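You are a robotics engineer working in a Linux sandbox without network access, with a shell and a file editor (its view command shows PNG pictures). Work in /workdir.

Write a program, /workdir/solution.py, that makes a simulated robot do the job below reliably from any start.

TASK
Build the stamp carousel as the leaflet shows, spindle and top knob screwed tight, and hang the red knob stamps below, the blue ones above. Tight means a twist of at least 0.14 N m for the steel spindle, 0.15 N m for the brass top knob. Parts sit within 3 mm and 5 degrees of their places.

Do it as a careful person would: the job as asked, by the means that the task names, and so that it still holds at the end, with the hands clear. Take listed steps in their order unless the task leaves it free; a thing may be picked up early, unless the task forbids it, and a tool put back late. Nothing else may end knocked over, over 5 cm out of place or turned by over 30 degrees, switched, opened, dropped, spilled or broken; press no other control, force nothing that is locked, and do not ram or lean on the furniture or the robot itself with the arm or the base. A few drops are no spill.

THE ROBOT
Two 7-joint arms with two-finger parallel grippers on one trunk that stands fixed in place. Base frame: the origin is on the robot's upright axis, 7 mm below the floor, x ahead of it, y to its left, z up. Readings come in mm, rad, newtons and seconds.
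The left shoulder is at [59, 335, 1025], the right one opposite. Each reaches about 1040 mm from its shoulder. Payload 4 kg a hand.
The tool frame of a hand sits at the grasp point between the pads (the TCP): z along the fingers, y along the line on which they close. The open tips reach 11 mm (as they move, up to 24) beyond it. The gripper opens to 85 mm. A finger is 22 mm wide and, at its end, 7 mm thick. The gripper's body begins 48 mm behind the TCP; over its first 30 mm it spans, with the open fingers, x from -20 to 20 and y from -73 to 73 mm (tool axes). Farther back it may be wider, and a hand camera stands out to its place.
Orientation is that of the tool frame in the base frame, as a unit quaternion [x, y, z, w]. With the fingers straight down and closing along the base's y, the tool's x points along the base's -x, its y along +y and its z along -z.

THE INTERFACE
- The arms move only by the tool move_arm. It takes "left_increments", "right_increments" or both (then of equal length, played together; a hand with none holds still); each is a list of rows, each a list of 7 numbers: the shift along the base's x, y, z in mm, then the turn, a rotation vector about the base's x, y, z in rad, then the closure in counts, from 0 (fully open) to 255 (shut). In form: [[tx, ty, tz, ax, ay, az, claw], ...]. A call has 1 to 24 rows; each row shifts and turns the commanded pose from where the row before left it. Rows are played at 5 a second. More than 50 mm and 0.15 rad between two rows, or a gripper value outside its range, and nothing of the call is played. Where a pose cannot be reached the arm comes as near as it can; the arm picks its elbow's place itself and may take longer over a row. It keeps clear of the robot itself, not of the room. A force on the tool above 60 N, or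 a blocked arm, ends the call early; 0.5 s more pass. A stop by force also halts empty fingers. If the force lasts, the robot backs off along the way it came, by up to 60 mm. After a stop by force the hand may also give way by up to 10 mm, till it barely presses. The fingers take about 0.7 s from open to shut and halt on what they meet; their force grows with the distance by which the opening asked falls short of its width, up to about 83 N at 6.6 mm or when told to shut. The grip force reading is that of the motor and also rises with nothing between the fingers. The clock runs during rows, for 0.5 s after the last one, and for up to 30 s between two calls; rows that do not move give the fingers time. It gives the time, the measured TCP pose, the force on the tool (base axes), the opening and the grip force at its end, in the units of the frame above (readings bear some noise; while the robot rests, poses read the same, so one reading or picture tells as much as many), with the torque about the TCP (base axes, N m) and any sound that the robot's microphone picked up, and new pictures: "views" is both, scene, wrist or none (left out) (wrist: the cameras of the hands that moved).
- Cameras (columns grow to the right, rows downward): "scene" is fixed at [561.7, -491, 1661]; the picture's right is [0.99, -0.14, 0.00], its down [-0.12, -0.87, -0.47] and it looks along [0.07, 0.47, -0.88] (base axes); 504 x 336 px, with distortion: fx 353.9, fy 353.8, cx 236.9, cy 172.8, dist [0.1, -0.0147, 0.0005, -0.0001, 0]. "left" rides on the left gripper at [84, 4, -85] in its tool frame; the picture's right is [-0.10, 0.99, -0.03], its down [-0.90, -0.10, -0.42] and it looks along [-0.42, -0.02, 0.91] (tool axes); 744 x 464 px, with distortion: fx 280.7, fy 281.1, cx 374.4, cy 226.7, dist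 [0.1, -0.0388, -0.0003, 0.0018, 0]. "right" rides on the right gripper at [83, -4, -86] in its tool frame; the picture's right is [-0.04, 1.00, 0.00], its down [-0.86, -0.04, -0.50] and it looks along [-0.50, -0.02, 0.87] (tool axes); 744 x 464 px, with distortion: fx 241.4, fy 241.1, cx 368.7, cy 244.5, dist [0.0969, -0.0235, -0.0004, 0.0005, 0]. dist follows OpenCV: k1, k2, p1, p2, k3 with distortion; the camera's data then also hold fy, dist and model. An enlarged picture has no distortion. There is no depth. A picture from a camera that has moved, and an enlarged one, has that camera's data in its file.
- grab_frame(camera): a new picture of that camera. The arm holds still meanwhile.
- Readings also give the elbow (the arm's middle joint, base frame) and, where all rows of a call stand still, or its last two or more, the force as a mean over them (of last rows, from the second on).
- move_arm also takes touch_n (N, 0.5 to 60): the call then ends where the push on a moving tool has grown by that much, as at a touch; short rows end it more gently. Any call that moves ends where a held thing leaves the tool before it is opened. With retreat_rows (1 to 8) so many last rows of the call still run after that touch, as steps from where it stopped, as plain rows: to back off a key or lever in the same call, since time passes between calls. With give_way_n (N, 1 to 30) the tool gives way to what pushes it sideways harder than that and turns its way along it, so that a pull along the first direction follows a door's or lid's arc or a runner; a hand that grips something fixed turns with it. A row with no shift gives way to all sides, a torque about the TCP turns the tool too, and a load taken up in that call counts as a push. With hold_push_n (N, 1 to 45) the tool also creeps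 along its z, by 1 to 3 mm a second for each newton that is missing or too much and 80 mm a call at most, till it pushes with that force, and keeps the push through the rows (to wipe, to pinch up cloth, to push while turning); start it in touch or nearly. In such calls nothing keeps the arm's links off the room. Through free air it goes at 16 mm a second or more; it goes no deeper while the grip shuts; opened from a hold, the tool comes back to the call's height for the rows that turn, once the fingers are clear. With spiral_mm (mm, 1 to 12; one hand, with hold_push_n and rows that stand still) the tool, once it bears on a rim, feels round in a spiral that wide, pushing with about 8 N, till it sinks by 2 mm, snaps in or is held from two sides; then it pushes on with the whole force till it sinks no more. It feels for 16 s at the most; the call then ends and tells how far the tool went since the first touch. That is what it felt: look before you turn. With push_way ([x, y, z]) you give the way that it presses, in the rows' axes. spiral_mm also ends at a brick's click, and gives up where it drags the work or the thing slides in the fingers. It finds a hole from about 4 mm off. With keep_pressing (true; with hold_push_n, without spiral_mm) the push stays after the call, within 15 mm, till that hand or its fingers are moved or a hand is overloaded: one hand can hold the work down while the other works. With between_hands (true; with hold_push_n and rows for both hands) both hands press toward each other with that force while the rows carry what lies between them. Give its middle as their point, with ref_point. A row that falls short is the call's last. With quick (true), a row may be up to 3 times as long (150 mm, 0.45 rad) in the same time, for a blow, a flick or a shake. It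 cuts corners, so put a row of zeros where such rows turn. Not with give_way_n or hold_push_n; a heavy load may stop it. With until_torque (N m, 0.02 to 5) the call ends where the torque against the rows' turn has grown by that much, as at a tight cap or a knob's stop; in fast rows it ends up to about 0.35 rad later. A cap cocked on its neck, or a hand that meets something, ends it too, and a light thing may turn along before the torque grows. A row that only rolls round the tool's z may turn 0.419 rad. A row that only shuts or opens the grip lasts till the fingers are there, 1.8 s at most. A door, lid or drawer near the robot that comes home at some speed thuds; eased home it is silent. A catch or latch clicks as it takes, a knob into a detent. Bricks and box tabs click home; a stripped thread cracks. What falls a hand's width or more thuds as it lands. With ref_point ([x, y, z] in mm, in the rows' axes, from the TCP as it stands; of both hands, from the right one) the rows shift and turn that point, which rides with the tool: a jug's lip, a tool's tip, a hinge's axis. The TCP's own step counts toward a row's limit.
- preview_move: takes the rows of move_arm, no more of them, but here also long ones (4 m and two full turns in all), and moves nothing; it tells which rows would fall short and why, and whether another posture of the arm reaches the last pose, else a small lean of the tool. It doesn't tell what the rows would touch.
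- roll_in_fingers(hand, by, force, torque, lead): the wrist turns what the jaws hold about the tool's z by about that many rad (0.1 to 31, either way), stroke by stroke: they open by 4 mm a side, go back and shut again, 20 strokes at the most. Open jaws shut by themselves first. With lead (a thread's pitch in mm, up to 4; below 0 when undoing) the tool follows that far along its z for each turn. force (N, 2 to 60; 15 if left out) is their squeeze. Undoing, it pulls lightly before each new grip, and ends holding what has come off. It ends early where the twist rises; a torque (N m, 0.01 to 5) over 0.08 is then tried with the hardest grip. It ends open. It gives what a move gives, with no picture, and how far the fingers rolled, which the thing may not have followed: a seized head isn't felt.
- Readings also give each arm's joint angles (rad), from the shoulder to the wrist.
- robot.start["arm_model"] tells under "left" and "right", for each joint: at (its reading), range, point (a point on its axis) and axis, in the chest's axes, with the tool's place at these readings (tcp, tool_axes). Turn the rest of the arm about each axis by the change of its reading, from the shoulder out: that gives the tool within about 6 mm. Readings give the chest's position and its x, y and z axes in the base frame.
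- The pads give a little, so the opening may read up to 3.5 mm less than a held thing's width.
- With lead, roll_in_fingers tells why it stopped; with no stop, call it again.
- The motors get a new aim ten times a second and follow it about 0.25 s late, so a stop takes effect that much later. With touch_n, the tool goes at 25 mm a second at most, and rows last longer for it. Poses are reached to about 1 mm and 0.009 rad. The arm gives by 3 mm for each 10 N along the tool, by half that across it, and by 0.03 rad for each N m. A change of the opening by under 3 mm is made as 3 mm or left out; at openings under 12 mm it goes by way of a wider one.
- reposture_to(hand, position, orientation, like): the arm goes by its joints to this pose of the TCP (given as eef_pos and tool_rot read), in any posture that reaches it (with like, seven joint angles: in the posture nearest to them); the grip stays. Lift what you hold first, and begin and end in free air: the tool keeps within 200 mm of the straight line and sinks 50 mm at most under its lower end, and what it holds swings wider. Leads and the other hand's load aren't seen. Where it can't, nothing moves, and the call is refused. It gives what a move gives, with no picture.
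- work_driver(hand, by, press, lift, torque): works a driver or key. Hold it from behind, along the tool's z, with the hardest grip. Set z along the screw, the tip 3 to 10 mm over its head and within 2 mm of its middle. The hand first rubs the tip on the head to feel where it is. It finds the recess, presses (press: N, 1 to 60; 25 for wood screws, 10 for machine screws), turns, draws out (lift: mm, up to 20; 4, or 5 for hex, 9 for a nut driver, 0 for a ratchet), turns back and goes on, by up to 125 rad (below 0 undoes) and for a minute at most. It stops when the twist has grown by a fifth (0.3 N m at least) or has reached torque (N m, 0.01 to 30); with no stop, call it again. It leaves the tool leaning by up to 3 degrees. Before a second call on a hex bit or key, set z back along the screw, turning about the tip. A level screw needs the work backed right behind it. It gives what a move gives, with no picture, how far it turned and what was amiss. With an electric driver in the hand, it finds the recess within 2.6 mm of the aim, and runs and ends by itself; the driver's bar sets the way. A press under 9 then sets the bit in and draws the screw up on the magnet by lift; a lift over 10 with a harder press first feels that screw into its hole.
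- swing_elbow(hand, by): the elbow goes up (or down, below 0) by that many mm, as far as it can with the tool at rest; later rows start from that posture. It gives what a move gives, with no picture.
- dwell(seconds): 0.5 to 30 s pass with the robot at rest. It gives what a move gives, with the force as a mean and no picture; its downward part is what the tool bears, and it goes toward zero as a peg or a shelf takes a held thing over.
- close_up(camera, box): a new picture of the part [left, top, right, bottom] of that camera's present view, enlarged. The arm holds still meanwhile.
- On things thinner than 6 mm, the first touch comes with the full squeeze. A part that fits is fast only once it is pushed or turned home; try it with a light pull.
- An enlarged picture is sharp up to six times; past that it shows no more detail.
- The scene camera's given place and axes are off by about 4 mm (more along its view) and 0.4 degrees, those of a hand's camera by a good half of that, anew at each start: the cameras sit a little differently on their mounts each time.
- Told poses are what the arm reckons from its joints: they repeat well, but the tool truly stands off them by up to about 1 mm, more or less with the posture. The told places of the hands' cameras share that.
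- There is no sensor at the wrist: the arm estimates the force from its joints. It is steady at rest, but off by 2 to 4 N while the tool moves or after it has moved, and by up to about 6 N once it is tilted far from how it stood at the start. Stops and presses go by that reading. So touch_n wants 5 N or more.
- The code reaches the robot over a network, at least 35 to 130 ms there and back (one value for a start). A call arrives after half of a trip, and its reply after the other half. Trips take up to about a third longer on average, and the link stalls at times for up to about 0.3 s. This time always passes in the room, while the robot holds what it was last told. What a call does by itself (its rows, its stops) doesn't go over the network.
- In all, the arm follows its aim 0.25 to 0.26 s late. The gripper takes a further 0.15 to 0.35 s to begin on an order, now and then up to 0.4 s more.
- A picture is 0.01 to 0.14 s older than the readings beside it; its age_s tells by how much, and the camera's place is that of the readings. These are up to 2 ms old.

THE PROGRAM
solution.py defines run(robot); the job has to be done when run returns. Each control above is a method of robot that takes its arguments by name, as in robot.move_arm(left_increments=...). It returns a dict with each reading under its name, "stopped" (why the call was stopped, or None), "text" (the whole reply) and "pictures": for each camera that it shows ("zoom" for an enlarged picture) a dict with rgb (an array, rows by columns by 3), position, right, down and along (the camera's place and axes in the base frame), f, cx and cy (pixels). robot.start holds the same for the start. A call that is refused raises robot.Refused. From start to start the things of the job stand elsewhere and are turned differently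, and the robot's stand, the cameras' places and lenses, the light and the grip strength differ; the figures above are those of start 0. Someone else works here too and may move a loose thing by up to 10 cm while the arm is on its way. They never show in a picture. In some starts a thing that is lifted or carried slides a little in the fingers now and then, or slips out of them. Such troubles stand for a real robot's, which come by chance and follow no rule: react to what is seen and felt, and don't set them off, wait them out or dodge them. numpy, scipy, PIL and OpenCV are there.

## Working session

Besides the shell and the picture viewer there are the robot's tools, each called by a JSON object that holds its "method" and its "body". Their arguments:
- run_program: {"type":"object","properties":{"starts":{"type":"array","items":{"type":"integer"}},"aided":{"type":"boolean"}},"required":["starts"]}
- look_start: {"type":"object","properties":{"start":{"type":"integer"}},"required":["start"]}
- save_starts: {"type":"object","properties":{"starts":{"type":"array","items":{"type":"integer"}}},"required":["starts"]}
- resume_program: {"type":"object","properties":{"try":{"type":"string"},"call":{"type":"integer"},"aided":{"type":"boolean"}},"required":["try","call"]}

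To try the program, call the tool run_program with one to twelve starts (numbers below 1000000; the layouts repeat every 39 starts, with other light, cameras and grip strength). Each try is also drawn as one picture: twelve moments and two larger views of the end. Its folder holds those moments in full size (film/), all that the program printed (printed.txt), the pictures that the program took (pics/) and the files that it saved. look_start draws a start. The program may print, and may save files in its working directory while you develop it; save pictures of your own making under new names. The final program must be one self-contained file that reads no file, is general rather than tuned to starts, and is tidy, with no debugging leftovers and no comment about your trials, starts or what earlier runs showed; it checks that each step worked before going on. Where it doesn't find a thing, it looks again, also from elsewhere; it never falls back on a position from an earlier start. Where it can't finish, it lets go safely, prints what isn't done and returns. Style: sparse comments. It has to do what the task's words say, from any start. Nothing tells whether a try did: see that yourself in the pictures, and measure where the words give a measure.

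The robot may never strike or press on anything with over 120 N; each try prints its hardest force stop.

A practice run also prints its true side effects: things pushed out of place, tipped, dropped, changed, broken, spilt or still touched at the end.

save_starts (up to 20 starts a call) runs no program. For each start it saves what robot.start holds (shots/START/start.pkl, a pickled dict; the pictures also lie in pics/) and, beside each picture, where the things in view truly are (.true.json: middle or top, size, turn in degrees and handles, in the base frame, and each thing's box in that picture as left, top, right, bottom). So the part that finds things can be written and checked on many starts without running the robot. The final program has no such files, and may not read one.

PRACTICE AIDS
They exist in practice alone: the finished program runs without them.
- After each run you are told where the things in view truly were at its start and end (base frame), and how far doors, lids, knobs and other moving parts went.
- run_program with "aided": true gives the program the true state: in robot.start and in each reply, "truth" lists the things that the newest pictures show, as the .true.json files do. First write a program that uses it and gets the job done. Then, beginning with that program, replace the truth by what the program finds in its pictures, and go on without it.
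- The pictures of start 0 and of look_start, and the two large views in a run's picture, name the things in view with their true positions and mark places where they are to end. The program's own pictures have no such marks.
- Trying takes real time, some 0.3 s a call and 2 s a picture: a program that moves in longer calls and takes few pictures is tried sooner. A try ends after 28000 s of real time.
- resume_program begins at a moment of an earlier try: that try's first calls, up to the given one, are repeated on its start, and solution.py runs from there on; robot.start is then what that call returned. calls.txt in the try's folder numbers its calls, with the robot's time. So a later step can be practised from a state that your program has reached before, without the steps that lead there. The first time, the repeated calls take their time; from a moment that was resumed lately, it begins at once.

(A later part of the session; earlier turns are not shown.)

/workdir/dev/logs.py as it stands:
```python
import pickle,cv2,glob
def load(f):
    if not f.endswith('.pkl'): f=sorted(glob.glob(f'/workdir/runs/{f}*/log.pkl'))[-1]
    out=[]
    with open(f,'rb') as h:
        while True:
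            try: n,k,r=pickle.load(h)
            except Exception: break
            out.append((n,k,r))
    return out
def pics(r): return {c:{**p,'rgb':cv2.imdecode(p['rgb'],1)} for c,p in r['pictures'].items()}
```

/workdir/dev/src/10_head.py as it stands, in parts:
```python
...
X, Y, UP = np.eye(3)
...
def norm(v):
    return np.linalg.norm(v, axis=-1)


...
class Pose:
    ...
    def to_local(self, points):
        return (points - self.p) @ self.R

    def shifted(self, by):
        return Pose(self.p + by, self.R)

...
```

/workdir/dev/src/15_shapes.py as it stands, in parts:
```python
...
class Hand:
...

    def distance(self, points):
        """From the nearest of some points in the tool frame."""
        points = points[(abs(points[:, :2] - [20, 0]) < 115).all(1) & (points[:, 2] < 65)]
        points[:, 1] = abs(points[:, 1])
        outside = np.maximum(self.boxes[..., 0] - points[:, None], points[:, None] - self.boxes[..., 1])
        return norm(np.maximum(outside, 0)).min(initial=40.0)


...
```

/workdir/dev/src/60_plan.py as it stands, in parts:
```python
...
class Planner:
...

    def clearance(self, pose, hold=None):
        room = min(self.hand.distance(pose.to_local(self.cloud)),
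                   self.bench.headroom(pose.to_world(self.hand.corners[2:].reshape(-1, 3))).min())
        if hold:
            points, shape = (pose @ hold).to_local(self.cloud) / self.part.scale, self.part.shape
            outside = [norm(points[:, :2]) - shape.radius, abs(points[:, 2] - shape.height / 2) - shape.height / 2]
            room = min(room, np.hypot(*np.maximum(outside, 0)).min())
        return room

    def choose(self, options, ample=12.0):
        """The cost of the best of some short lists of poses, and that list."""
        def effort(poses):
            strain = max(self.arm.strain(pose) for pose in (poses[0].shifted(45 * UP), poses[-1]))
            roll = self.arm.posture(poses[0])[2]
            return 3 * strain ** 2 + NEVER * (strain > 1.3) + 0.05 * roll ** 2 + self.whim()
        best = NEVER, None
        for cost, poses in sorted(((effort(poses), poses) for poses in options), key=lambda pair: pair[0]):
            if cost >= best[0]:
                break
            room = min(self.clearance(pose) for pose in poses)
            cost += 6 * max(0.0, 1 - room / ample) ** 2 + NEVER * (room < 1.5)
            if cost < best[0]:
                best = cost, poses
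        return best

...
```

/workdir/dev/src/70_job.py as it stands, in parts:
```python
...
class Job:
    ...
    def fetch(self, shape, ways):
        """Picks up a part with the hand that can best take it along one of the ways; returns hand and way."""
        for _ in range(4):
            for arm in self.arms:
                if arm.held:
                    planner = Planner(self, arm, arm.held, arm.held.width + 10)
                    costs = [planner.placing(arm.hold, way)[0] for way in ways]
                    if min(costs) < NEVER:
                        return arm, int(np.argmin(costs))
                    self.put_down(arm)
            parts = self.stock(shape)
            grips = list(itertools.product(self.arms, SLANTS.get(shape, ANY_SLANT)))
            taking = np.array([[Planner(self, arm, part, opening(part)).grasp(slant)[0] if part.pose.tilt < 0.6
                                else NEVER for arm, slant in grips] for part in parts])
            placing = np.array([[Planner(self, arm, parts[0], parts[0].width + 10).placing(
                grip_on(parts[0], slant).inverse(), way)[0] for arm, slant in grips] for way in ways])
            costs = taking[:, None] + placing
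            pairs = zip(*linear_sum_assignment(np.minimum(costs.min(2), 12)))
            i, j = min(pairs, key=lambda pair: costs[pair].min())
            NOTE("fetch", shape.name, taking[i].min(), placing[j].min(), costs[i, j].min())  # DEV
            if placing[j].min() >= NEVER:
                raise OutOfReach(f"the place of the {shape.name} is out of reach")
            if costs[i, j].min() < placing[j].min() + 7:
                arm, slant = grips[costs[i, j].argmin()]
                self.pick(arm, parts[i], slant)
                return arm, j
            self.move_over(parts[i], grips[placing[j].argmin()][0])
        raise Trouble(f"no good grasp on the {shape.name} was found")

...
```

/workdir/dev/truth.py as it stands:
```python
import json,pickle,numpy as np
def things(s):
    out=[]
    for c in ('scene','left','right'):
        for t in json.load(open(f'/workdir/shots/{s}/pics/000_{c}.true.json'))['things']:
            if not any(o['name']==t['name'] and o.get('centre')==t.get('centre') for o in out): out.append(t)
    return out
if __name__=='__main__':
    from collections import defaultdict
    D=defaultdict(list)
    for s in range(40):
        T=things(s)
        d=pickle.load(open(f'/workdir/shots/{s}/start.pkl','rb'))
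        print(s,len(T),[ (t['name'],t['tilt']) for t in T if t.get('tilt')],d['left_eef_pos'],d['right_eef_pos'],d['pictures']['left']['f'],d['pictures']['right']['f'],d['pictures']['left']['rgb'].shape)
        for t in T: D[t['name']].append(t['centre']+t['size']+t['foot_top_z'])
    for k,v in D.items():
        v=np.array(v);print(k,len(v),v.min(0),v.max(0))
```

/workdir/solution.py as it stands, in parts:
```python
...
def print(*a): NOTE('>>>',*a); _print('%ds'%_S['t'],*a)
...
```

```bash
        NOTE("  slid", slot, short, arm.reading("ft_force"))  # DEV
        if short > 2:
            self.carry(arm, hanging(wheel, slot, outside + shape.radius + 9, 5), 5)
            raise Trouble(f"the {shape.name} did not slide into its slot")
        self.carry(arm, hanging(wheel, slot, -0.2, 0.3), 2)
        self.let_go(arm, part, 35 * UP)
        self.hung[wheel, slot] = part
        self.check_stamps(*self.watch(arm, part.skin()))
        if (wheel, slot) not in self.hung:
            raise Trouble(f"the {shape.name} does not hang in its slot")

    def check_stamps(self, views, others=None):
        for (wheel, slot), part in list(self.hung.items()):
            part.pose = place = hanging(wheel, slot)
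            settle(part, views, spread([2.5, 0.7, 0.5], [0.01, 0.01, 0], place.R), others or self.bench.parts, 4)
            NOTE("    hung", slot, place.to_local(part.middle), part.pose.tilt / DEG, part.quality, part.evidence)  # DEV
            if part.evidence > 60 and part.quality < 0.33:
                del self.hung[wheel, slot]
                self.bench.parts.remove(part)
        SNAP("hung", views[:2], self.carousel, others)  # DEV

    # ------------------------------------------------------------ the order of work

    def recover(self, trouble):
        for arm in self.arms:
            if arm.held and isinstance(trouble, Slipped):
                part = arm.held
                self.let_go(arm, part, 30 * UP)
                self.bench.parts.remove(part)
                self.look_again()

    def persist(self, step, *arguments):
        for self.failures in range(7):
            try:
                return step(*arguments)
            except Trouble as trouble:
                print(f"{trouble}; trying again")
                last = trouble
                self.recover(trouble)
        raise last

    def fill(self, wheel, shape):
        while sum(owner is wheel for owner, _ in self.hung) < wheel.shape.slots:
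            self.persist(self.hang, shape, wheel)

    def build(self):
        self.persist(self.survey)
        for shape in SEAT:
            self.persist(self.mount, shape)
            if shape in TWIST:
                self.persist(self.tighten, shape)
            if shape is LARGE_WHEEL:
                self.fill(self.built[LARGE_WHEEL], RED_STAMP)
        self.fill(self.built[SMALL_WHEEL], BLUE_STAMP)
        for arm in self.arms:
            self.park(arm)


def hanging(wheel, slot, out=0.0, up=0.0):
    """The pose of a stamp in a wheel's slot, or so far out of it and above it."""
    angle = bearing(wheel.pose.R[:, 0]) + 2 * np.pi * slot / wheel.shape.slots
    offset = (wheel.shape.place + out) * heading(angle) + (PLATE - HEAD + up) * UP
    return Pose(wheel.pose.p + wheel.scale * offset, turn(angle * UP))


def run(robot):
    job = Job(robot)
    try:
        job.build()
        print("The carousel is built and all stamps hang on it.")
    except Trouble as trouble:
        print(f"Not finished: {trouble}.")
E
python3 - <<'E'
f='/workdir/dev/src/50_arm.py'
s=open(f).read()
s=s.replace('''            if a is self.aim:
                rolls +=''','''            rolls +=''')
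s=s.replace('''    def grip(self, width):''','''    def sweep_to(self, pose):
        self.follow(self.sweep(self.aim, pose, 45) + [pose] * 2)

    def resume(self):
        """Takes up where a call that moves by itself has left the hand."""
        self.aim, self.claw = self.pose, self.counts(self.width)

    def raise_elbow(self):
        self.link.call("swing_elbow", hand=self.side, by=200)

    def grip(self, width):''')
open(f,'w').write(s)
f='/workdir/dev/src/15_shapes.py'
s=open(f).read()
s=s.replace('self.quality, self.evidence = 0.0, 0','self.quality, self.evidence, self.inspected = 0.0, 0, False')
open(f,'w').write(s)
f='/workdir/dev/src/40_bench.py'
s=open(f).read()
s=s.replace('def identify(self, part, views):','def identify(self, part, views, thorough=False):').replace('        if readings[0][0] < SURE or','        if thorough or readings[0][0] < SURE or')
open(f,'w').write(s)
f='/workdir/dev/rec.py'
s=open(f).read()
s=s.replace("if r.get('stopped'): print('   [%d] %s stopped: %s'%(s._n,name,r['stopped']))","_S['n']=s._n; _S['t']=r.get('time_s',_S['t'])\n            if r.get('stopped'): NOTE('     !',name,r['stopped'][:70])")
s=s.replace("print('   [%d] %s: %s'%(s._n,k,str(r[k])[:300]))","NOTE('     !',k,str(r[k])[:300])")
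s+='''
_S={'n':0,'t':0,'f':open('notes.txt','w')}
def _fmt(a):
    if isinstance(a,(float,np.floating)): return '%.3g'%a if abs(a)<1 else '%.1f'%a
    if isinstance(a,np.ndarray): return '['+' '.join('%.1f'%v for v in a.ravel())+']'
    if isinstance(a,(list,tuple)): return '('+' '.join(map(_fmt,a))+')'
    return str(a)
def NOTE(*a): _S['f'].write('%d %ds '%(_S['n'],_S['t'])+' '.join(map(_fmt,a))+'\\n'); _S['f'].flush()
_print=print
def print(*a): NOTE('>>>',*a); _print('%ds'%_S['t'],*a)
def TRACE(name,score,rated,p):
    if rated>.4: NOTE('      cand',name,score,rated,p.middle,p.pose.tilt/DEG)
def SNAP(name,views,parts,others=None):
    ims=[]
    for v in views:
        im=np.zeros((464,744,3),np.uint8); a=(255*(v.rgb[:464,:744,::-1]/255.)**.8).astype(np.uint8); im[:a.shape[0],:a.shape[1]]=a
        for p in parts:
            for u in v.project(p.seen(v,others or parts)[0]): cv2.circle(im,(int(u[0]*8),int(u[1]*8)),6,(255,0,255),-1,cv2.LINE_AA,3)
        ims.append(im)
    cv2.imwrite('s%04d_%s.jpg'%(_S['n'],name),np.hstack(ims),[cv2.IMWRITE_JPEG_QUALITY,88])
'''
open(f,'w').write(s)
E
cat > dev/mk.sh <<'E'
#!/bin/bash
cd /workdir
if [ "$1" = final ]; then cat dev/src/*.py | grep -v '# DEV$' > solution.py; else cat dev/src/*.py dev/rec.py > solution.py; fi
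python3 -m py_compile solution.py && wc -l solution.py
E
chmod +x dev/mk.sh; dev/mk.sh
cat >> dev/off.py <<'E'
def NOTE(*a): print(*a)
def TRACE(*a): pass
def SNAP(*a): pass
E
cat > dev/t_plan.py <<'E'
# dry planning over all layouts from truth
exec(open('/workdir/dev/off.py').read())
import pickle
from truth import things
def NOTE(*a): pass
def world(n):
    r=_R(); r.start=pickle.load(open(f'/workdir/shots/{n}/start.pkl','rb')); job=Job(r); T=[t for t in things(n) if t['name'] in SH]; b=job.bench
    ft=[t for t in T if 'foot' in t['name']][0]; s=b.scale=ft['size'][0]/132; z=ft['foot_top_z'][0]
    b.parts=[Part(SH[t['name']],Pose([*t['centre'][:2],t['foot_top_z'][0]],turn(UP*t['yaw']*DEG)),s) for t in T]
    b.foot=[p for p in b.parts if p.shape is FOOT][0]; b.foot.pose=Pose(b.foot.pose.p)
    b.mat=Pose(b.foot.pose.p); b.half=np.array([190.,400]); b.bare=b.mat.to_world(square(130,20))
    for p in b.parts: p.quality=1; p.inspected=True
    return job
for n in map(int,sys.argv[1:]):
    try: job=world(n)
    except IndexError: continue
    out=[]; t0=time.time()
    def NOTE(*a):
        if a[0]=='fetch': out.append('%s %.1f/%.1f/%.1f'%(a[1][:3],*a[2:]))
    def pick(arm,part,slant): out[-1]+=arm.side[0].upper()+'%g'%slant; job.p=part
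    def move_over(part,then): out[-1]+=' RELAY'; part.pose=Pose([400,then.sign*200,part.pose.p[2]])
    job.pick=pick; job.move_over=move_over
    for shape in SEAT:
        if not job.loose(shape): p=Part(shape,Pose([0,0,0]),job.bench.scale); job.bench.parts.append(p)
        else:
            try: job.fetch(shape,[[job.on_axis(52 if shape is SPINDLE else 231),job.on_axis(SEAT[shape])]])
            except Trouble as e: out.append('FAIL')
            p=job.loose(shape)[0]
        p.pose=Pose(job.on_axis(SEAT[shape]).p); job.built[shape]=p
        for w,st in ((LARGE_WHEEL,RED_STAMP),(SMALL_WHEEL,BLUE_STAMP)):
            if (w,shape) in((LARGE_WHEEL,LARGE_WHEEL),(SMALL_WHEEL,KNOB)):
                wh=job.built[w]
                while job.loose(st) and sum(o is wh for o,_ in job.hung)<w.slots:
                    sl=[k for k in range(w.slots) if (wh,k) not in job.hung]
                    try: _,j=job.fetch(st,[[hanging(wh,k,w.radius-w.place+st.radius+9,5),hanging(wh,k)] for k in sl])
                    except Trouble: out.append('FAIL'); break
                    job.p.pose=hanging(wh,sl[j]); job.hung[wh,sl[j]]=job.p
    print(n,job.bench.foot.pose.p[:2],'%.0fs'%(time.time()-t0),', '.join(out))
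E
python3 dev/t_plan.py 0 1 14
```

```text
1556 solution.py
0 [639.   5.] 13s spi 2.2/3.7/5.9L0, bra 0.1/1.1/1.2R0.46, lar 0.1/0.8/0.9L0.46, red 0.0/2.5/2.7R0, red 0.0/3.1/3.1L0, red 0.0/2.5/3.5R0, red 0.0/3.3/4.3R0.2, red 0.0/6.7/7.2R0.2, bla 0.0/0.7/0.8L0.4, sma 0.0/0.0/0.0R0.4, kno 0.1/1000.0/1000.1, FAIL, blu 0.0/2.8/3.0R0, blu 0.0/3.6/3.6L0, blu 0.0/3.7/4.9R0.2, blu 0.0/7.9/8.4L0.2
1 [445. 102.] 23s spi 0.0/0.0/0.0L0, bra 0.1/1.3/1.4R0.46, lar 0.2/0.9/1.1L0.46, red 0.0/2.4/2.4L0, red 0.0/2.4/2.4L0, red 0.0/2.4/2.4R0, red 0.0/2.4/2.4R0, red 0.0/2.4/2.4L0, bla 0.0/0.7/0.8L-0.2, sma 0.0/0.0/0.0L-0.2, kno 0.0/0.0/0.1R0, blu 0.0/2.4/2.4R0, blu 0.0/2.5/2.5R0, blu 0.0/2.4/3.6L-0.2, blu 0.0/2.4/3.7L-0.2
14 [423. -81.] 20s spi 0.0/0.0/0.0L0, bra 0.1/1.2/1.3L0.46, lar 0.0/0.9/0.9R0.46, red 0.0/2.5/2.5R0, red 0.0/2.5/2.5R0, red 0.0/2.5/2.5L0, red 0.0/2.5/2.6R0, red 0.0/2.5/2.6R0, bla 0.0/0.7/0.7R0, sma 0.0/0.0/0.0R0.2, kno 0.0/0.0/0.0L0, blu 0.0/2.5/2.5R0, blu 0.0/2.5/3.2R0, blu 0.0/2.5/3.7R-0.2, blu 0.0/2.5/3.7R-0.2
```

```bash
cd /workdir && python3 - <<'E'
f='/workdir/dev/src/15_shapes.py'
s=open(f).read()
s=s.replace('''        """From the nearest of some points in the tool frame."""''','''        """From the nearest of some points in the tool frame; the fingers may come closer than the rest."""''')
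s=s.replace('''        return norm(np.maximum(outside, 0)).min(initial=40.0)''','''        nearest = norm(np.maximum(outside, 0)).min(0, initial=40.0)
        return min(fingers * nearest[:2].min(), nearest[2:].min())''').replace('def distance(self, points)','def distance(self, points, fingers)')
open(f,'w').write(s)
f='/workdir/dev/src/60_plan.py'
s=open(f).read()
s=s.replace('def clearance(self, pose, hold=None)','def clearance(self, pose, hold=None, fingers=1.0)').replace('pose.to_local(self.cloud)),','pose.to_local(self.cloud), fingers),')
s=s.replace('def choose(self, options, ample=12.0)','def choose(self, options)').replace('self.clearance(pose) for','self.clearance(pose, fingers=3.0) for').replace('room / ample','room / 16').replace('(poses[0].shifted(45 * UP), poses[-1])','poses').replace('strain > 1.3','strain > 1.18')
open(f,'w').write(s)
f='/workdir/dev/src/70_job.py'
s=open(f).read()
s=s.replace('costs = taking[:, None] + placing\n','costs = taking[:, None] + placing + [2 * abs(slant) for _, slant in grips]\n')
open(f,'w').write(s)
E
dev/mk.sh; python3 dev/t_plan.py 0
```

```text
1557 solution.py
0 [639.   5.] 12s spi 1.0/2.1/3.1L0, bra 0.1/2.0/3.0R0.46, lar 0.1/1.6/2.6L0.46, red 0.0/0.5/0.5L0, red 0.0/0.3/0.3R0, red 0.0/0.3/0.8R0, red 0.0/0.7/1.9R0, red 0.0/3.9/4.8R0.2, bla 0.0/1.0/1.8L0.4, sma 0.0/0.0/0.6L0.2, kno 0.1/3.4/3.6L0, blu 0.0/1.0/1.0L0, blu 0.0/1.6/1.9R0, blu 0.0/1.6/2.2L0.2, blu 0.1/4.9/6.0R0.4
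```

{"method": "run_program", "body": {"starts": [1], "aided": true}}

```text
start 1: the program ran to its end; ended at 1174 s after 467 calls; force stops 0; side effects: cr large stamp on the floor; cr small stamp on the floor; picture: runs/011_start1/film.png
truly, at the start (base frame, mm): iron carousel foot middle [445.0, 102.0, 773.0], turned -91.0 degrees; brass spacer tube middle [358.0, 269.0, 780.0], turned -125.0 degrees; large slotted wheel middle [536.0, 349.0, 767.0], turned -158.0 degrees; red knob stamp middle [367.0, -136.0, 786.0], turned -104.0 degrees; red knob stamp middle [374.0, -201.0, 786.0], turned -86.0 degrees; red knob stamp middle [499.0, -130.0, 786.0], turned -54.0 degrees; red knob stamp middle [488.0, -193.0, 786.0], turned 2.0 degrees; red knob stamp middle [501.0, -40.0, 786.0], turned -124.0 degrees; black spacer tube middle [296.0, 82.0, 778.0], turned 77.0 degrees; small slotted wheel middle [315.0, 422.0, 767.0], turned 28.0 degrees; blue knob stamp middle [545.0, 146.0, 786.0], turned -148.0 degrees; blue knob stamp middle [345.0, 80.0, 786.0], turned -75.0 degrees; blue knob stamp middle [555.0, -162.0, 786.0], turned 106.0 degrees; blue knob stamp middle [580.0, -99.0, 786.0], turned -61.0 degrees; steel spindle middle [570.0, 210.0, 846.0], turned 153.0 degrees; brass top knob middle [287.0, 256.0, 760.0], turned 103.0 degrees
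truly, at the end (base frame, mm): iron carousel foot middle [445.0, 102.0, 773.0], turned -91.0 degrees; brass spacer tube middle [446.0, 102.0, 820.0], turned -140.0 degrees; large slotted wheel middle [446.0, 102.0, 856.0], turned 111.0 degrees; red knob stamp middle [431.0, 45.0, 835.0], turned -89.0 degrees; red knob stamp middle [492.0, 139.0, 835.0], turned 58.0 degrees; red knob stamp middle [424.0, 157.0, 835.0], turned 56.0 degrees; red knob stamp middle [239.0, 1107.0, 26.0], turned -94.0 degrees; red knob stamp middle [496.0, 70.0, 835.0], turned -127.0 degrees; black spacer tube middle [295.0, 83.0, 778.0], turned 75.0 degrees; small slotted wheel middle [315.0, 422.0, 767.0], turned 28.0 degrees; blue knob stamp middle [547.0, 145.0, 786.0], turned -148.0 degrees; blue knob stamp middle [555.0, -162.0, 786.0], turned 106.0 degrees; blue knob stamp middle [580.0, -99.0, 786.0], turned -61.0 degrees; steel spindle middle [445.0, 102.0, 869.0], turned 155.0 degrees; brass top knob middle [287.0, 256.0, 760.0], turned 103.0 degrees
364s the large wheel is not where it was; trying again
471s the carousel is not where it was; trying again
559s the red stamp is not seen in the hand; trying again
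728s no red stamp was found; trying again
802s no red stamp was found; trying again
876s no red stamp was found; trying again
951s no red stamp was found; trying again
1025s no red stamp was found; trying again
1099s no red stamp was found; trying again
1173s no red stamp was found; trying again
1173s Not finished: no red stamp was found.
```

```bash
cd /workdir && grep -v cand runs/011_start1/notes.txt | cut -c1-170 | head -130
```

```text
34 54s survey 0.951 [462.2 115.6 754.8] [445.8 102.6 755.3] ([3.3 -1.4 1.1] [3.2 -0.7 -3.1]) ()
34 54s fetch spindle 6.5e-05 1.16e-06 0.00021
40 92s pick spindle left 0 [571.0 210.6 909.1] [-0.2 -0.6 -0.1] 0.77
47 102s   watch [-0.0 0.4 0.0] [-1.4 -0.2 0.4] (0.71)
47 102s   sight 0.713 [-0.2 -0.4 -0.5] 0.0723
50 103s   watch [-0.2 0.2 0.0] [-1.1 -0.1 0.3] (0.69)
50 103s   sight 0.708 [0.0 0.1 -0.1] 0.088
52 107s      ! move_arm stopped in row 10 (left hand): the force on the tool changed by as muc
53 108s   lowered 6.0 [-3.5 -0.8 -0.9]
57 174s   roll 15.0 6 [445.1 102.3 947.9] 15.2 None
58 233s   roll 13.6 5 [445.5 102.1 947.5] 15.2 None
59 286s      ! roll_in_fingers the twist at the wrist rose to the torque asked for
59 286s   roll 8.8 5 [445.2 102.3 947.4] 15.2 the twist at the wrist rose to the torque asked for
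63 289s   watch [1.0 -0.9 0.8] [-2.1 0.5 1.3] (0.78)
63 289s   confirm spindle [-0.1 -0.1 0.4] 0.683
63 289s fetch brass tube 0.0353 2.2 3.2
71 307s pick brass tube right 0.46 [358.5 270.1 799.4] [0.8 -1.0 0.0] 0.624
78 316s   watch [-1.4 0.8 -0.1] [1.6 -0.4 0.2] (0.82 0.72)
78 316s   sight 0.691 [-1.5 0.6 1.3] 0.47
81 317s   watch [-0.2 0.0 -0.2] [1.8 -0.2 0.1] (0.83 0.73)
81 317s   sight 0.675 [0.2 0.0 -0.1] 0.239
86 333s      ! move_arm stopped in row 8 (right hand): the force on the tool changed by as muc
87 334s   lowered 0.297 [0.0 0.3 1.2]
91 337s   watch [0.6 0.2 -0.1] [1.5 -0.2 0.0] (0.8 0.62)
91 337s   confirm brass tube [0.3 0.0 -0.3] 0.781
91 337s fetch large wheel 0.168 1.8 2.9
99 354s pick large wheel left 0.46 [536.2 350.4 771.7] [1.5 0.1 0.0] 0.133
108 364s >>> the large wheel is not where it was; trying again
108 364s fetch large wheel 0.0845 1.9 2.9
115 376s pick large wheel right 0.46 [451.9 342.2 772.1] [1.6 -0.7 0.0] 0.875
123 389s   watch [0.0 0.0 0.0] [1.2 -0.2 -0.5] (0.6 0.61 0.67)
123 389s   sight 0.728 [-0.4 -0.3 0.3] 0.126
127 403s   lowered -0.353 [0.8 -1.4 5.8]
131 406s   watch [-0.2 0.3 -0.1] [1.4 -0.2 -0.1] (0.54 0.6 0.41)
131 406s   confirm large wheel [0.2 0.0 -1.1] 0.736
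131 406s fetch red stamp 8.14e-06 0.181 0.181
138 424s pick red stamp left 0 [367.2 -135.8 805.3] [-0.2 0.2 0.1] 0.791
145 433s   watch [0.3 -1.2 0.4] [-0.5 0.5 -0.7] (0.57 0.6 0.55 0.78)
145 433s   sight 0.743 [0.1 -0.6 0.0] 0.339
149 436s   watch [0.3 0.2 -0.3] [-0.7 0.5 -0.7] (0.51 0.53 0.51 0.77)
149 436s   sight 0.726 [0.5 0.2 0.1] 0.117
151 441s   slid 0 0.328 [0.9 -0.2 0.6]
156 445s   watch [-0.0 0.1 -0.1] [-0.8 0.3 -0.3] (0.6 0.47 0.47 0.77)
156 445s     hung 0 [-0.4 0.3 29.6] 0.227 0.747 218
156 445s fetch red stamp 1.92e-06 0.17 0.17
163 461s pick red stamp right 0 [500.0 -129.6 805.2] [-0.0 -0.9 0.2] 0.832
170 471s >>> the carousel is not where it was; trying again
174 477s   watch [-0.5 1.0 -0.1] [1.1 0.6 -0.0] (0.39 0.27 0.16 0.73)
174 477s   sight 0.722 [-5.3 1.4 3.4] 5.5
178 481s   watch [0.3 -0.2 -0.4] [1.4 0.1 -1.0] (0.6 0.24 0.22 0.67)
178 481s   sight 0.776 [0.7 0.4 -0.2] 0.567
180 486s   slid 3 0.437 [1.5 -0.3 0.4]
185 490s   watch [0.3 -0.0 -0.2] [1.1 0.1 -0.7] (0.64 0.32 0.41 0.67)
185 490s     hung 0 [0.0 0.0 30.0] 0 0 0
185 490s     hung 3 [-0.2 -0.1 29.2] 0.126 0.731 185
185 490s fetch red stamp 0.000408 0.186 0.187
192 509s pick red stamp left 0 [501.3 -39.0 805.1] [-0.4 -0.3 0.1] 0.81
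199 517s   watch [0.1 -0.2 -0.0] [-1.0 0.1 -0.3] (0.4 0.67 0.44 0.74)
199 517s   sight 0.73 [0.8 0.1 -0.5] 0.174
203 521s   watch [-0.3 0.1 0.1] [-0.7 0.2 -0.3] (0.44 0.66 0.52 0.74)
203 521s   sight 0.74 [-0.4 0.1 0.0] 0.236
205 526s   slid 1 0.644 [1.6 -1.5 0.1]
210 530s   watch [0.3 -0.8 0.4] [-1.3 -0.0 0.4] (0.47 0.61 0.51 0.76)
210 530s     hung 0 [0.2 0.4 29.9] 0.171 0.785 140
210 530s     hung 3 [-0.9 0.2 30.0] 0.0569 0.699 47
210 530s     hung 1 [0.7 0.1 30.0] 0.139 0.731 220
210 530s fetch red stamp 8.94e-05 0.163 0.164
217 545s pick red stamp right 0 [488.4 -192.9 805.0] [-0.3 -1.0 0.2] 0.857
224 555s   watch [-0.9 0.3 -0.1] [1.7 -0.3 -0.3] (0.35 0.69 0.41 0.69)
224 555s   sight 0.63 [-1.2 -0.5 -1.1] 1.0
228 559s   watch [-0.0 0.3 -0.3] [1.7 -0.1 -0.7] (0.38 0.7 0.4 0.68)
228 559s   sight 0.209 [-3.4 0.0 -1.4] 5.1
228 559s >>> the red stamp is not seen in the hand; trying again
229 561s      ! heard thud
230 563s      ! heard thud
259 614s     hung 0 [-0.8 -0.4 30.1] 0.437 0.67 504
259 614s     hung 3 [0.8 0.6 29.4] 0.321 0.734 450
259 614s     hung 1 [-0.5 0.9 29.6] 0.119 0.646 565
259 614s again (red stamp blue stamp)
259 614s fetch red stamp 0.0106 0.295 0.342
263 652s pick red stamp left 0 [374.2 -201.0 805.5] [-0.9 -0.2 -0.0] 0.805
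271 665s   watch [0.7 -0.4 -0.2] [-0.1 0.3 0.3] (0.49 0.71 0.46 0.76)
271 665s   sight 0.72 [0.4 0.8 -1.0] 0.99
275 669s   watch [-0.1 0.0 0.2] [-0.0 0.5 0.3] (0.52 0.74 0.47 0.75)
275 669s   sight 0.726 [0.1 0.3 0.1] 0.46
277 673s   slid 2 0.947 [-0.4 -0.1 0.1]
282 677s   watch [-0.0 0.1 -0.2] [0.1 0.4 -0.1] (0.5 0.7 0.47 0.73)
282 677s     hung 0 [0.3 0.2 30.0] 0.129 0.778 140
282 677s     hung 3 [-0.2 -0.2 29.7] 0.0909 0.756 71
282 677s     hung 1 [0.7 -0.0 30.0] 0.0447 0.698 137
282 677s     hung 2 [0.7 -0.4 29.8] 0.0621 0.751 128
311 728s     hung 0 [-0.6 -0.2 30.1] 0.425 0.683 535
311 728s     hung 3 [0.5 -0.2 29.1] 0.57 0.712 366
311 728s     hung 1 [-0.2 0.6 29.5] 0.143 0.698 560
311 728s     hung 2 [0.7 0.3 29.1] 0.333 0.758 440
311 728s again (red stamp blue stamp)
311 728s >>> no red stamp was found; trying again
337 802s     hung 0 [-0.5 -0.5 29.8] 0.427 0.655 487
337 802s     hung 3 [0.5 -0.2 29.5] 0.152 0.718 469
337 802s     hung 1 [-0.1 0.6 29.4] 0.0536 0.698 543
337 802s     hung 2 [0.9 0.3 29.2] 0.234 0.744 454
337 802s again (red stamp blue stamp)
337 802s >>> no red stamp was found; trying again
363 876s     hung 0 [-0.5 -0.4 29.7] 0.257 0.721 552
363 876s     hung 3 [0.3 -0.2 29.2] 0.326 0.713 293
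363 876s     hung 1 [-0.1 0.5 29.5] 0.431 0.679 665
363 876s     hung 2 [0.9 0.4 29.5] 0.501 0.726 514
363 876s again (red stamp blue stamp)
363 876s >>> no red stamp was found; trying again
389 951s     hung 0 [-0.5 -0.3 30.1] 0.457 0.676 535
389 951s     hung 3 [0.2 -0.4 29.2] 0.455 0.718 339
389 951s     hung 1 [0.1 0.5 29.6] 0.242 0.699 558
389 951s     hung 2 [1.0 -0.0 29.5] 0.276 0.735 522
389 951s again (red stamp blue stamp)
389 951s >>> no red stamp was found; trying again
415 1025s     hung 0 [-0.6 -0.2 30.1] 0.732 0.669 507
415 1025s     hung 3 [0.2 -0.4 29.6] 0.434 0.74 448
415 1025s     hung 1 [0.3 0.4 29.8] 0.149 0.701 558
415 1025s     hung 2 [1.0 -0.1 29.7] 0.167 0.763 536
415 1025s again (red stamp blue stamp)
415 1025s >>> no red stamp was found; trying again
441 1099s     hung 0 [-0.4 -0.2 30.0] 0.568 0.679 518
441 1099s     hung 3 [0.3 -0.2 29.5] 0.433 0.731 431
441 1099s     hung 1 [0.1 0.3 29.8] 0.321 0.698 565
441 1099s     hung 2 [0.9 -0.0 29.7] 0.21 0.746 530
441 1099s again (red stamp blue stamp)
441 1099s >>> no red stamp was found; trying again
467 1173s     hung 0 [-0.3 -0.1 29.9] 0.272 0.703 557
467 1173s     hung 3 [0.2 -0.3 29.1] 0.318 0.734 277
467 1173s     hung 1 [0.1 0.4 29.8] 0.306 0.678 647
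```

View /workdir/runs/011_start1/film.png

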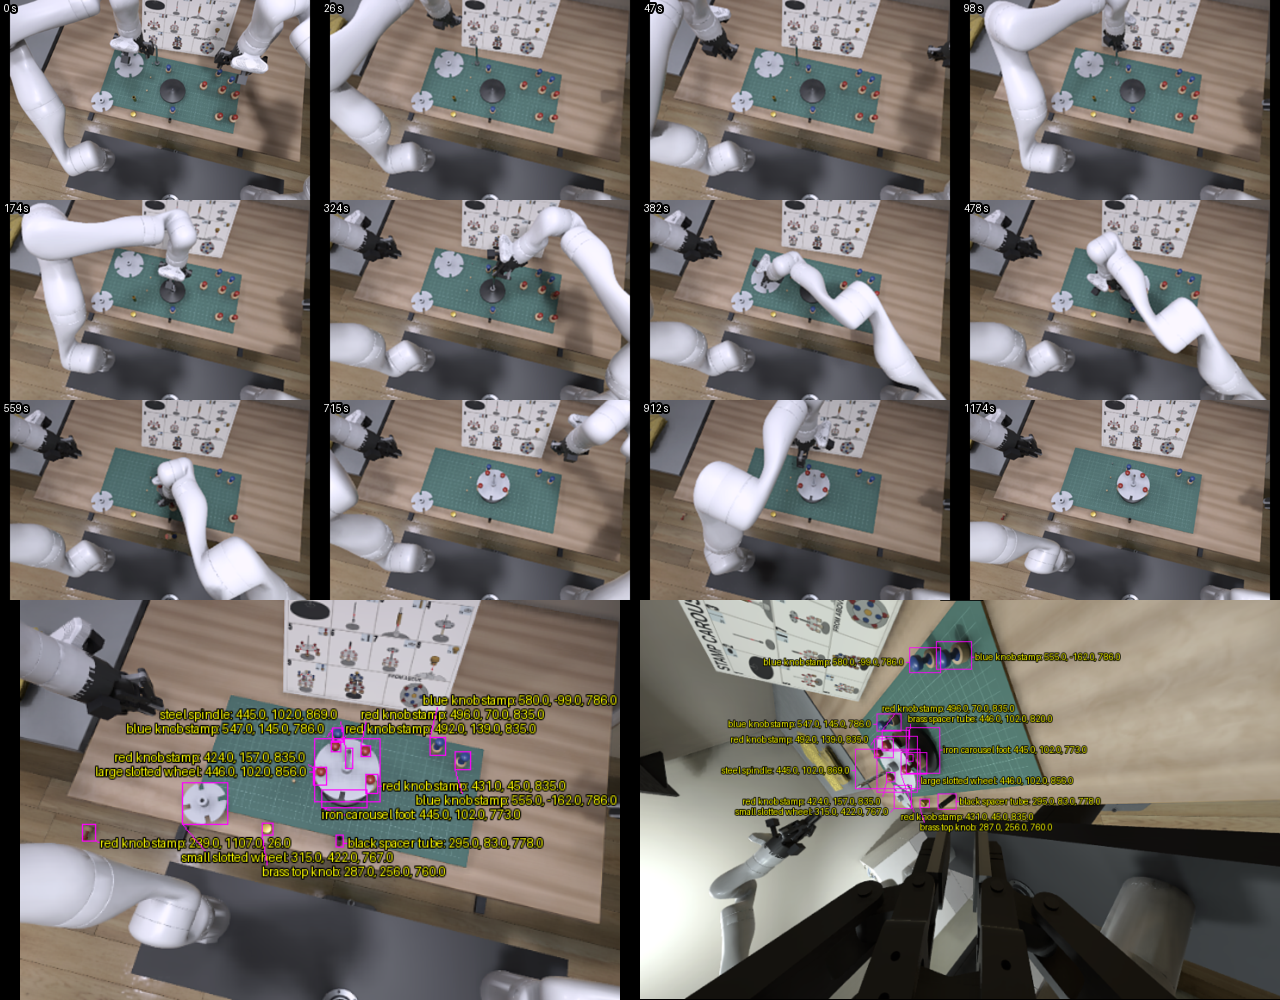

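```bash
cd /workdir/runs/011_start1 && ls -l --time-style=full-iso solution.py notes.txt ../../solution.py | cut -c30-; python3 -c "
import cv2,numpy as np
cv2.imwrite('/workdir/my/a.png',np.vstack([cv2.imread(f) for f in ['s0078_sight.jpg','s0174_sight.jpg','s0228_sight.jpg']]))"; du -sh .; df -h /workdir | tail -1
```

```text
2 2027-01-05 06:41:30.789711310 +0000 ../../solution.py
7 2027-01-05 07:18:30.037616502 +0000 notes.txt
2 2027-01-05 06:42:12.974609333 +0000 solution.py
162M	.
/dev/vda        252G  2.2G   79G   3% /
```

View /workdir/my/a.png

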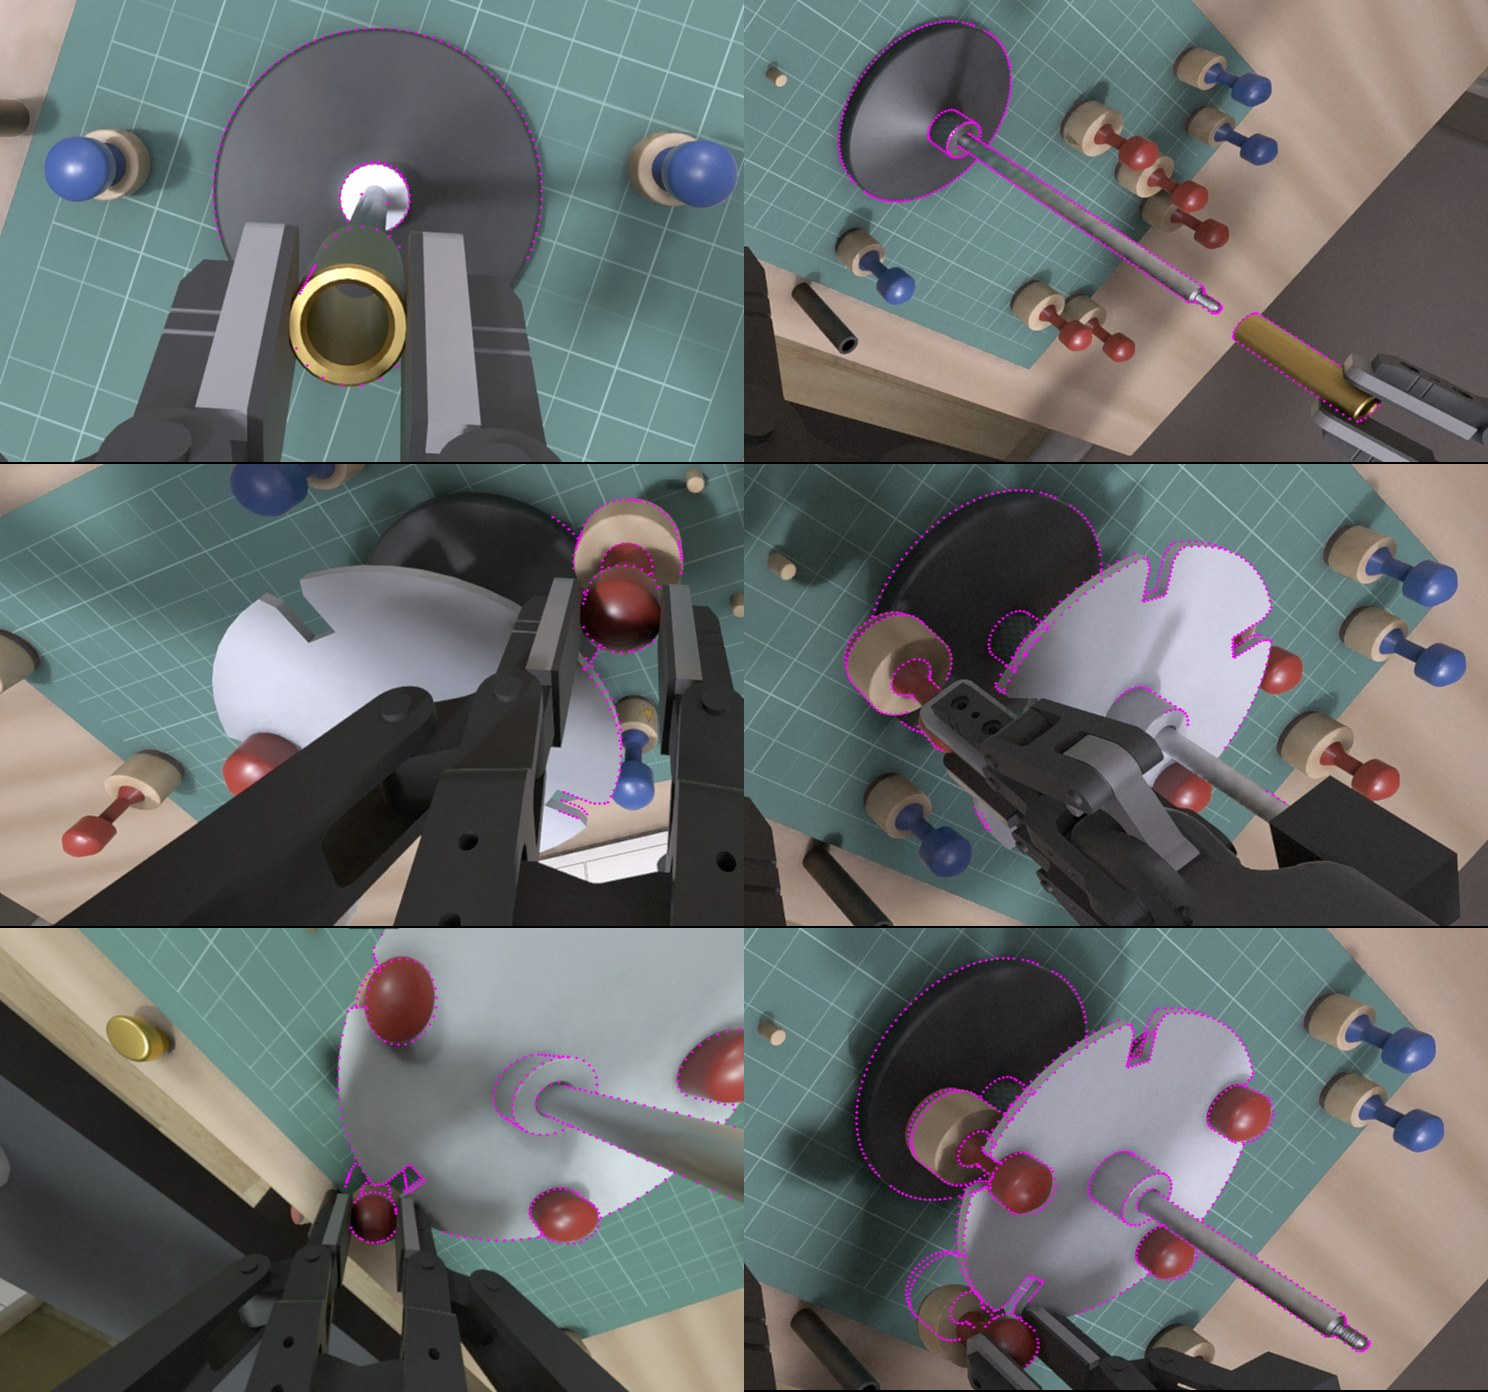

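```bash
cd /workdir/runs && for d in 009*; do echo $d $(stat -c %y $d/solution.py | cut -c12-19) $(stat -c %y $d/log.pkl| cut -c12-19) $(stat -c %y $d/film.png| cut -c12-19); done; cd 011_start1; for f in s00*jpg s01[0-5]*jpg; do echo -n "$f $(stat -c %y $f| cut -c12-19); "; done; python3 - <<'E'
import sys; sys.path.insert(0,'/workdir/dev')
from logs import *
L=load('011_start1')
for i in (57,58,59): print(L[i][2]['text'][:700])
for i in (40,71,99,138,192,263,300,460):
    r=[l[2] for l in L[:i] if 'left_elbow' in l[2]][-1]; print(i,r['left_joint angles'],r['left_elbow'],r['right_joint angles'],r['right_elbow'])
E
```

```text
009_start12 05:48:22 05:48:50 00:00:00
009_start14 05:47:48 05:48:18 00:00:00
009_start17 05:48:10 05:48:38 00:00:00
009_start19 05:47:43 05:48:13 00:00:00
009_start24 05:47:43 05:48:12 00:00:00
009_start39 05:47:48 05:48:19 00:00:00
s0040_pick.jpg 06:43:57; s0047_sight.jpg 06:44:06; s0050_sight.jpg 06:44:08; s0063_confirm.jpg 06:48:04; s0071_pick.jpg 06:48:12; s0078_sight.jpg 06:48:21; s0081_sight.jpg 06:48:23; s0091_confirm.jpg 06:48:52; s0099_pick.jpg 06:49:01; s0115_pick.jpg 06:49:15; s0123_sight.jpg 06:49:28; s0131_confirm.jpg 06:49:50; s0138_pick.jpg 06:50:01; s0145_sight.jpg 06:50:10; s0149_sight.jpg 06:50:14; s0156_hung.jpg 06:50:22; time_s: 174.3
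left_eef_pos: [445.1, 102.3, 947.9]
left_tool_rot: [0.039, 0.999, 0.001, -0.001]
left_ft_force: [0.7, 1.0, 0.2]
left_mean force: [0.64, 1.01, 0.19]
left_torque: [-0.25, 0.01, -0.17]
left_grip_width: 15.2
left_gripper_force: 0.0
left_joint angles: [-0.072, 0.618, -0.974, 1.627, 0.541, 1.194, 2.197]
left_elbow: [297.9, 354.9, 1370.9]
right_eef_pos: [401.3, -369.5, 1054.9]
right_tool_rot: [0.897, -0.239, -0.06, -0.368]
right_ft_force: [0.5, 0.7, 1.1]
right_mean force: [0.84, 0.63, 1.14]
right_torque: [-0.23, -0.06, -0.23]
right_grip_width: 14.9
right_gripper_force: 0.1
right_joint angles: [-0.141, 0.358, 0.716, 1.761, -0.744, 1.719, 0.497]
right_elbow: [208.9, -358.0, 1417.0]
ches
time_s: 233.8
left_eef_pos: [445.5, 102.1, 947.5]
left_tool_rot: [0.535, 0.845, 0.002, -0.003]
left_ft_force: [-0.7, 1.1, 0.5]
left_mean force: [-0.81, 0.93, 0.49]
left_torque: [-0.42, -0.01, -0.07]
left_grip_width: 15.2
left_gripper_force: 0.1
left_joint angles: [-0.166, 0.766, -1.253, 1.62, 0.749, 1.323, 3.065]
left_elbow: [341.9, 387.0, 1332.1]
right_eef_pos: [401.3, -369.5, 1054.9]
right_tool_rot: [0.897, -0.239, -0.06, -0.368]
right_ft_force: [1.1, -0.9, 1.2]
right_mean force: [1.16, -1.04, 1.24]
right_torque: [-0.04, 0.1, -0.11]
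right_grip_width: 14.9
right_gripper_force: 0.0
right_joint angles: [-0.141, 0.358, 0.716, 1.761, -0.742, 1.719, 0.497]
right_elbow: [208.9, -358.0, 1417.0]
ch
time_s: 286.2
left_eef_pos: [445.2, 102.3, 947.4]
left_tool_rot: [-0.142, 0.99, 0.002, 0.004]
left_ft_force: [0.5, 0.1, 0.4]
left_mean force: [0.65, 0.09, 0.44]
left_torque: [-0.06, 0.09, 0.0]
left_grip_width: 15.2
left_gripper_force: 0.0
left_joint angles: [-0.009, 0.565, -0.848, 1.637, 0.466, 1.148, 1.899]
left_elbow: [281.0, 338.9, 1383.0]
right_eef_pos: [401.3, -369.5, 1054.9]
right_tool_rot: [0.897, -0.239, -0.06, -0.368]
right_ft_force: [-0.8, -0.2, 2.0]
right_mean force: [-0.67, -0.19, 2.01]
right_torque: [-0.22, -0.13, -0.23]
right_grip_width: 14.9
right_gripper_force: 0.1
right_joint angles: [-0.143, 0.358, 0.714, 1.761, -0.742, 1.719, 0.496]
right_elbow: [208.9, -358.0, 1417.0]
che
40 [-0.113, 0.639, -0.635, 1.283, 0.379, 1.337, 0.01] [305.8, 364.9, 1365.0] [-0.141, 0.36, 0.717, 1.761, -0.744, 1.719, 0.497] [208.9, -358.0, 1417.0]
71 [-0.857, 0.166, -0.12, 1.745, -0.422, 1.318, 0.34] [101.1, 386.1, 1439.9] [0.864, 0.906, -0.084, 1.166, -0.447, 0.948, 1.422] [279.0, -82.0, 1284.9]
99 [-0.63, 0.81, -0.494, 1.627, -0.115, 0.888, 1.887] [300.9, 513.0, 1317.0] [-0.211, 0.337, 0.614, 1.765, -0.721, 1.689, 0.468] [197.9, -366.1, 1420.8]
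138 [0.658, 0.838, -0.637, 1.319, 0.501, 1.145, -0.035] [310.1, 145.0, 1309.1] [0.133, 0.496, 1.187, 1.773, -0.831, 1.897, 0.674] [265.0, -312.1, 1392.0]
192 [0.407, 0.855, -0.574, 1.255, 0.456, 1.157, 0.044] [352.1, 210.9, 1304.0] [0.079, 0.447, 1.07, 1.765, -0.808, 1.841, 0.618] [246.8, -324.1, 1402.0]
263 [0.805, 0.967, -0.581, 1.012, 0.496, 1.302, 1.304] [302.9, 86.2, 1266.2] [1.578, -0.857, 1.527, 1.766, 0.112, 1.309, -0.567] [74.2, -644.1, 1304.8]
300 [-0.147, 0.188, 0.724, 1.765, -0.546, 1.391, 0.489] [141.0, 349.0, 1437.1] [2.719, -0.801, 1.566, 1.477, 0.799, 1.637, 0.492] [337.0, -440.9, 1322.1]
460 [1.658, -0.234, 2.299, 1.758, -0.267, 1.26, 0.225] [84.0, 421.2, 1435.0] [2.709, -0.51, 1.55, 1.803, 0.744, 1.321, -1.314] [245.9, -403.0, 1394.9]
```

```bash
cd /workdir && python3 - <<'E'
import sys; sys.path.insert(0,'dev')
from truth import things
import numpy as np,pickle
print(np.round(pickle.load(open('shots/0/start.pkl','rb'))['arm_model']['left']['range'],2).tolist())
o=[]
for n in range(39):
    T=[t for t in things(n) if 'size' in t]; f=[t for t in T if 'foot' in t['name']]
    if not f: continue
    f=f[0]; s=f['size'][0]/132
    c=[(t['name'][:3],int(np.hypot(*np.subtract(t['centre'],f['centre'])[:2])/s)) for t in T if t is not f and not any(k in t['name'] for k in('spindle','brass sp','large'))]
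    c=['%s%d'%x for x in c if x[1]<(140 if x[0]!='sma' else 175)]
    if c: o.append('%d:%s'%(n,','.join(c)))
print(' '.join(o))
E
```

```text
[[-3.05, 3.05], [-2.2, 2.2], [-3.05, 3.05], [0.03, 2.53], [-3.05, 3.05], [-2.04, 2.04], [-3.05, 3.05]]
1:blu115,blu108 2:red121,red124,blu106 3:bla139 4:bla126,blu128 5:red118,red138,bla123,bra137 6:blu126 7:blu113 8:red127,blu128 9:red130 11:red104,blu101 12:red139,bra136 13:bla134,blu105,bra133 14:red131,blu107 15:blu116,blu99 16:red139 17:red132,blu117,blu105 19:red138 21:red123 22:red134 23:red104,red113 24:bla92 25:red106 26:bla110,bra136 27:bla130,bra114 28:bra117 30:blu121,bra93 31:red102,bla126,gre24 32:blu137,blu124,blu93,bra133 33:red132,bra113 34:blu94 35:bla93 36:red107 37:bla133,blu101 38:red105,bla130
```

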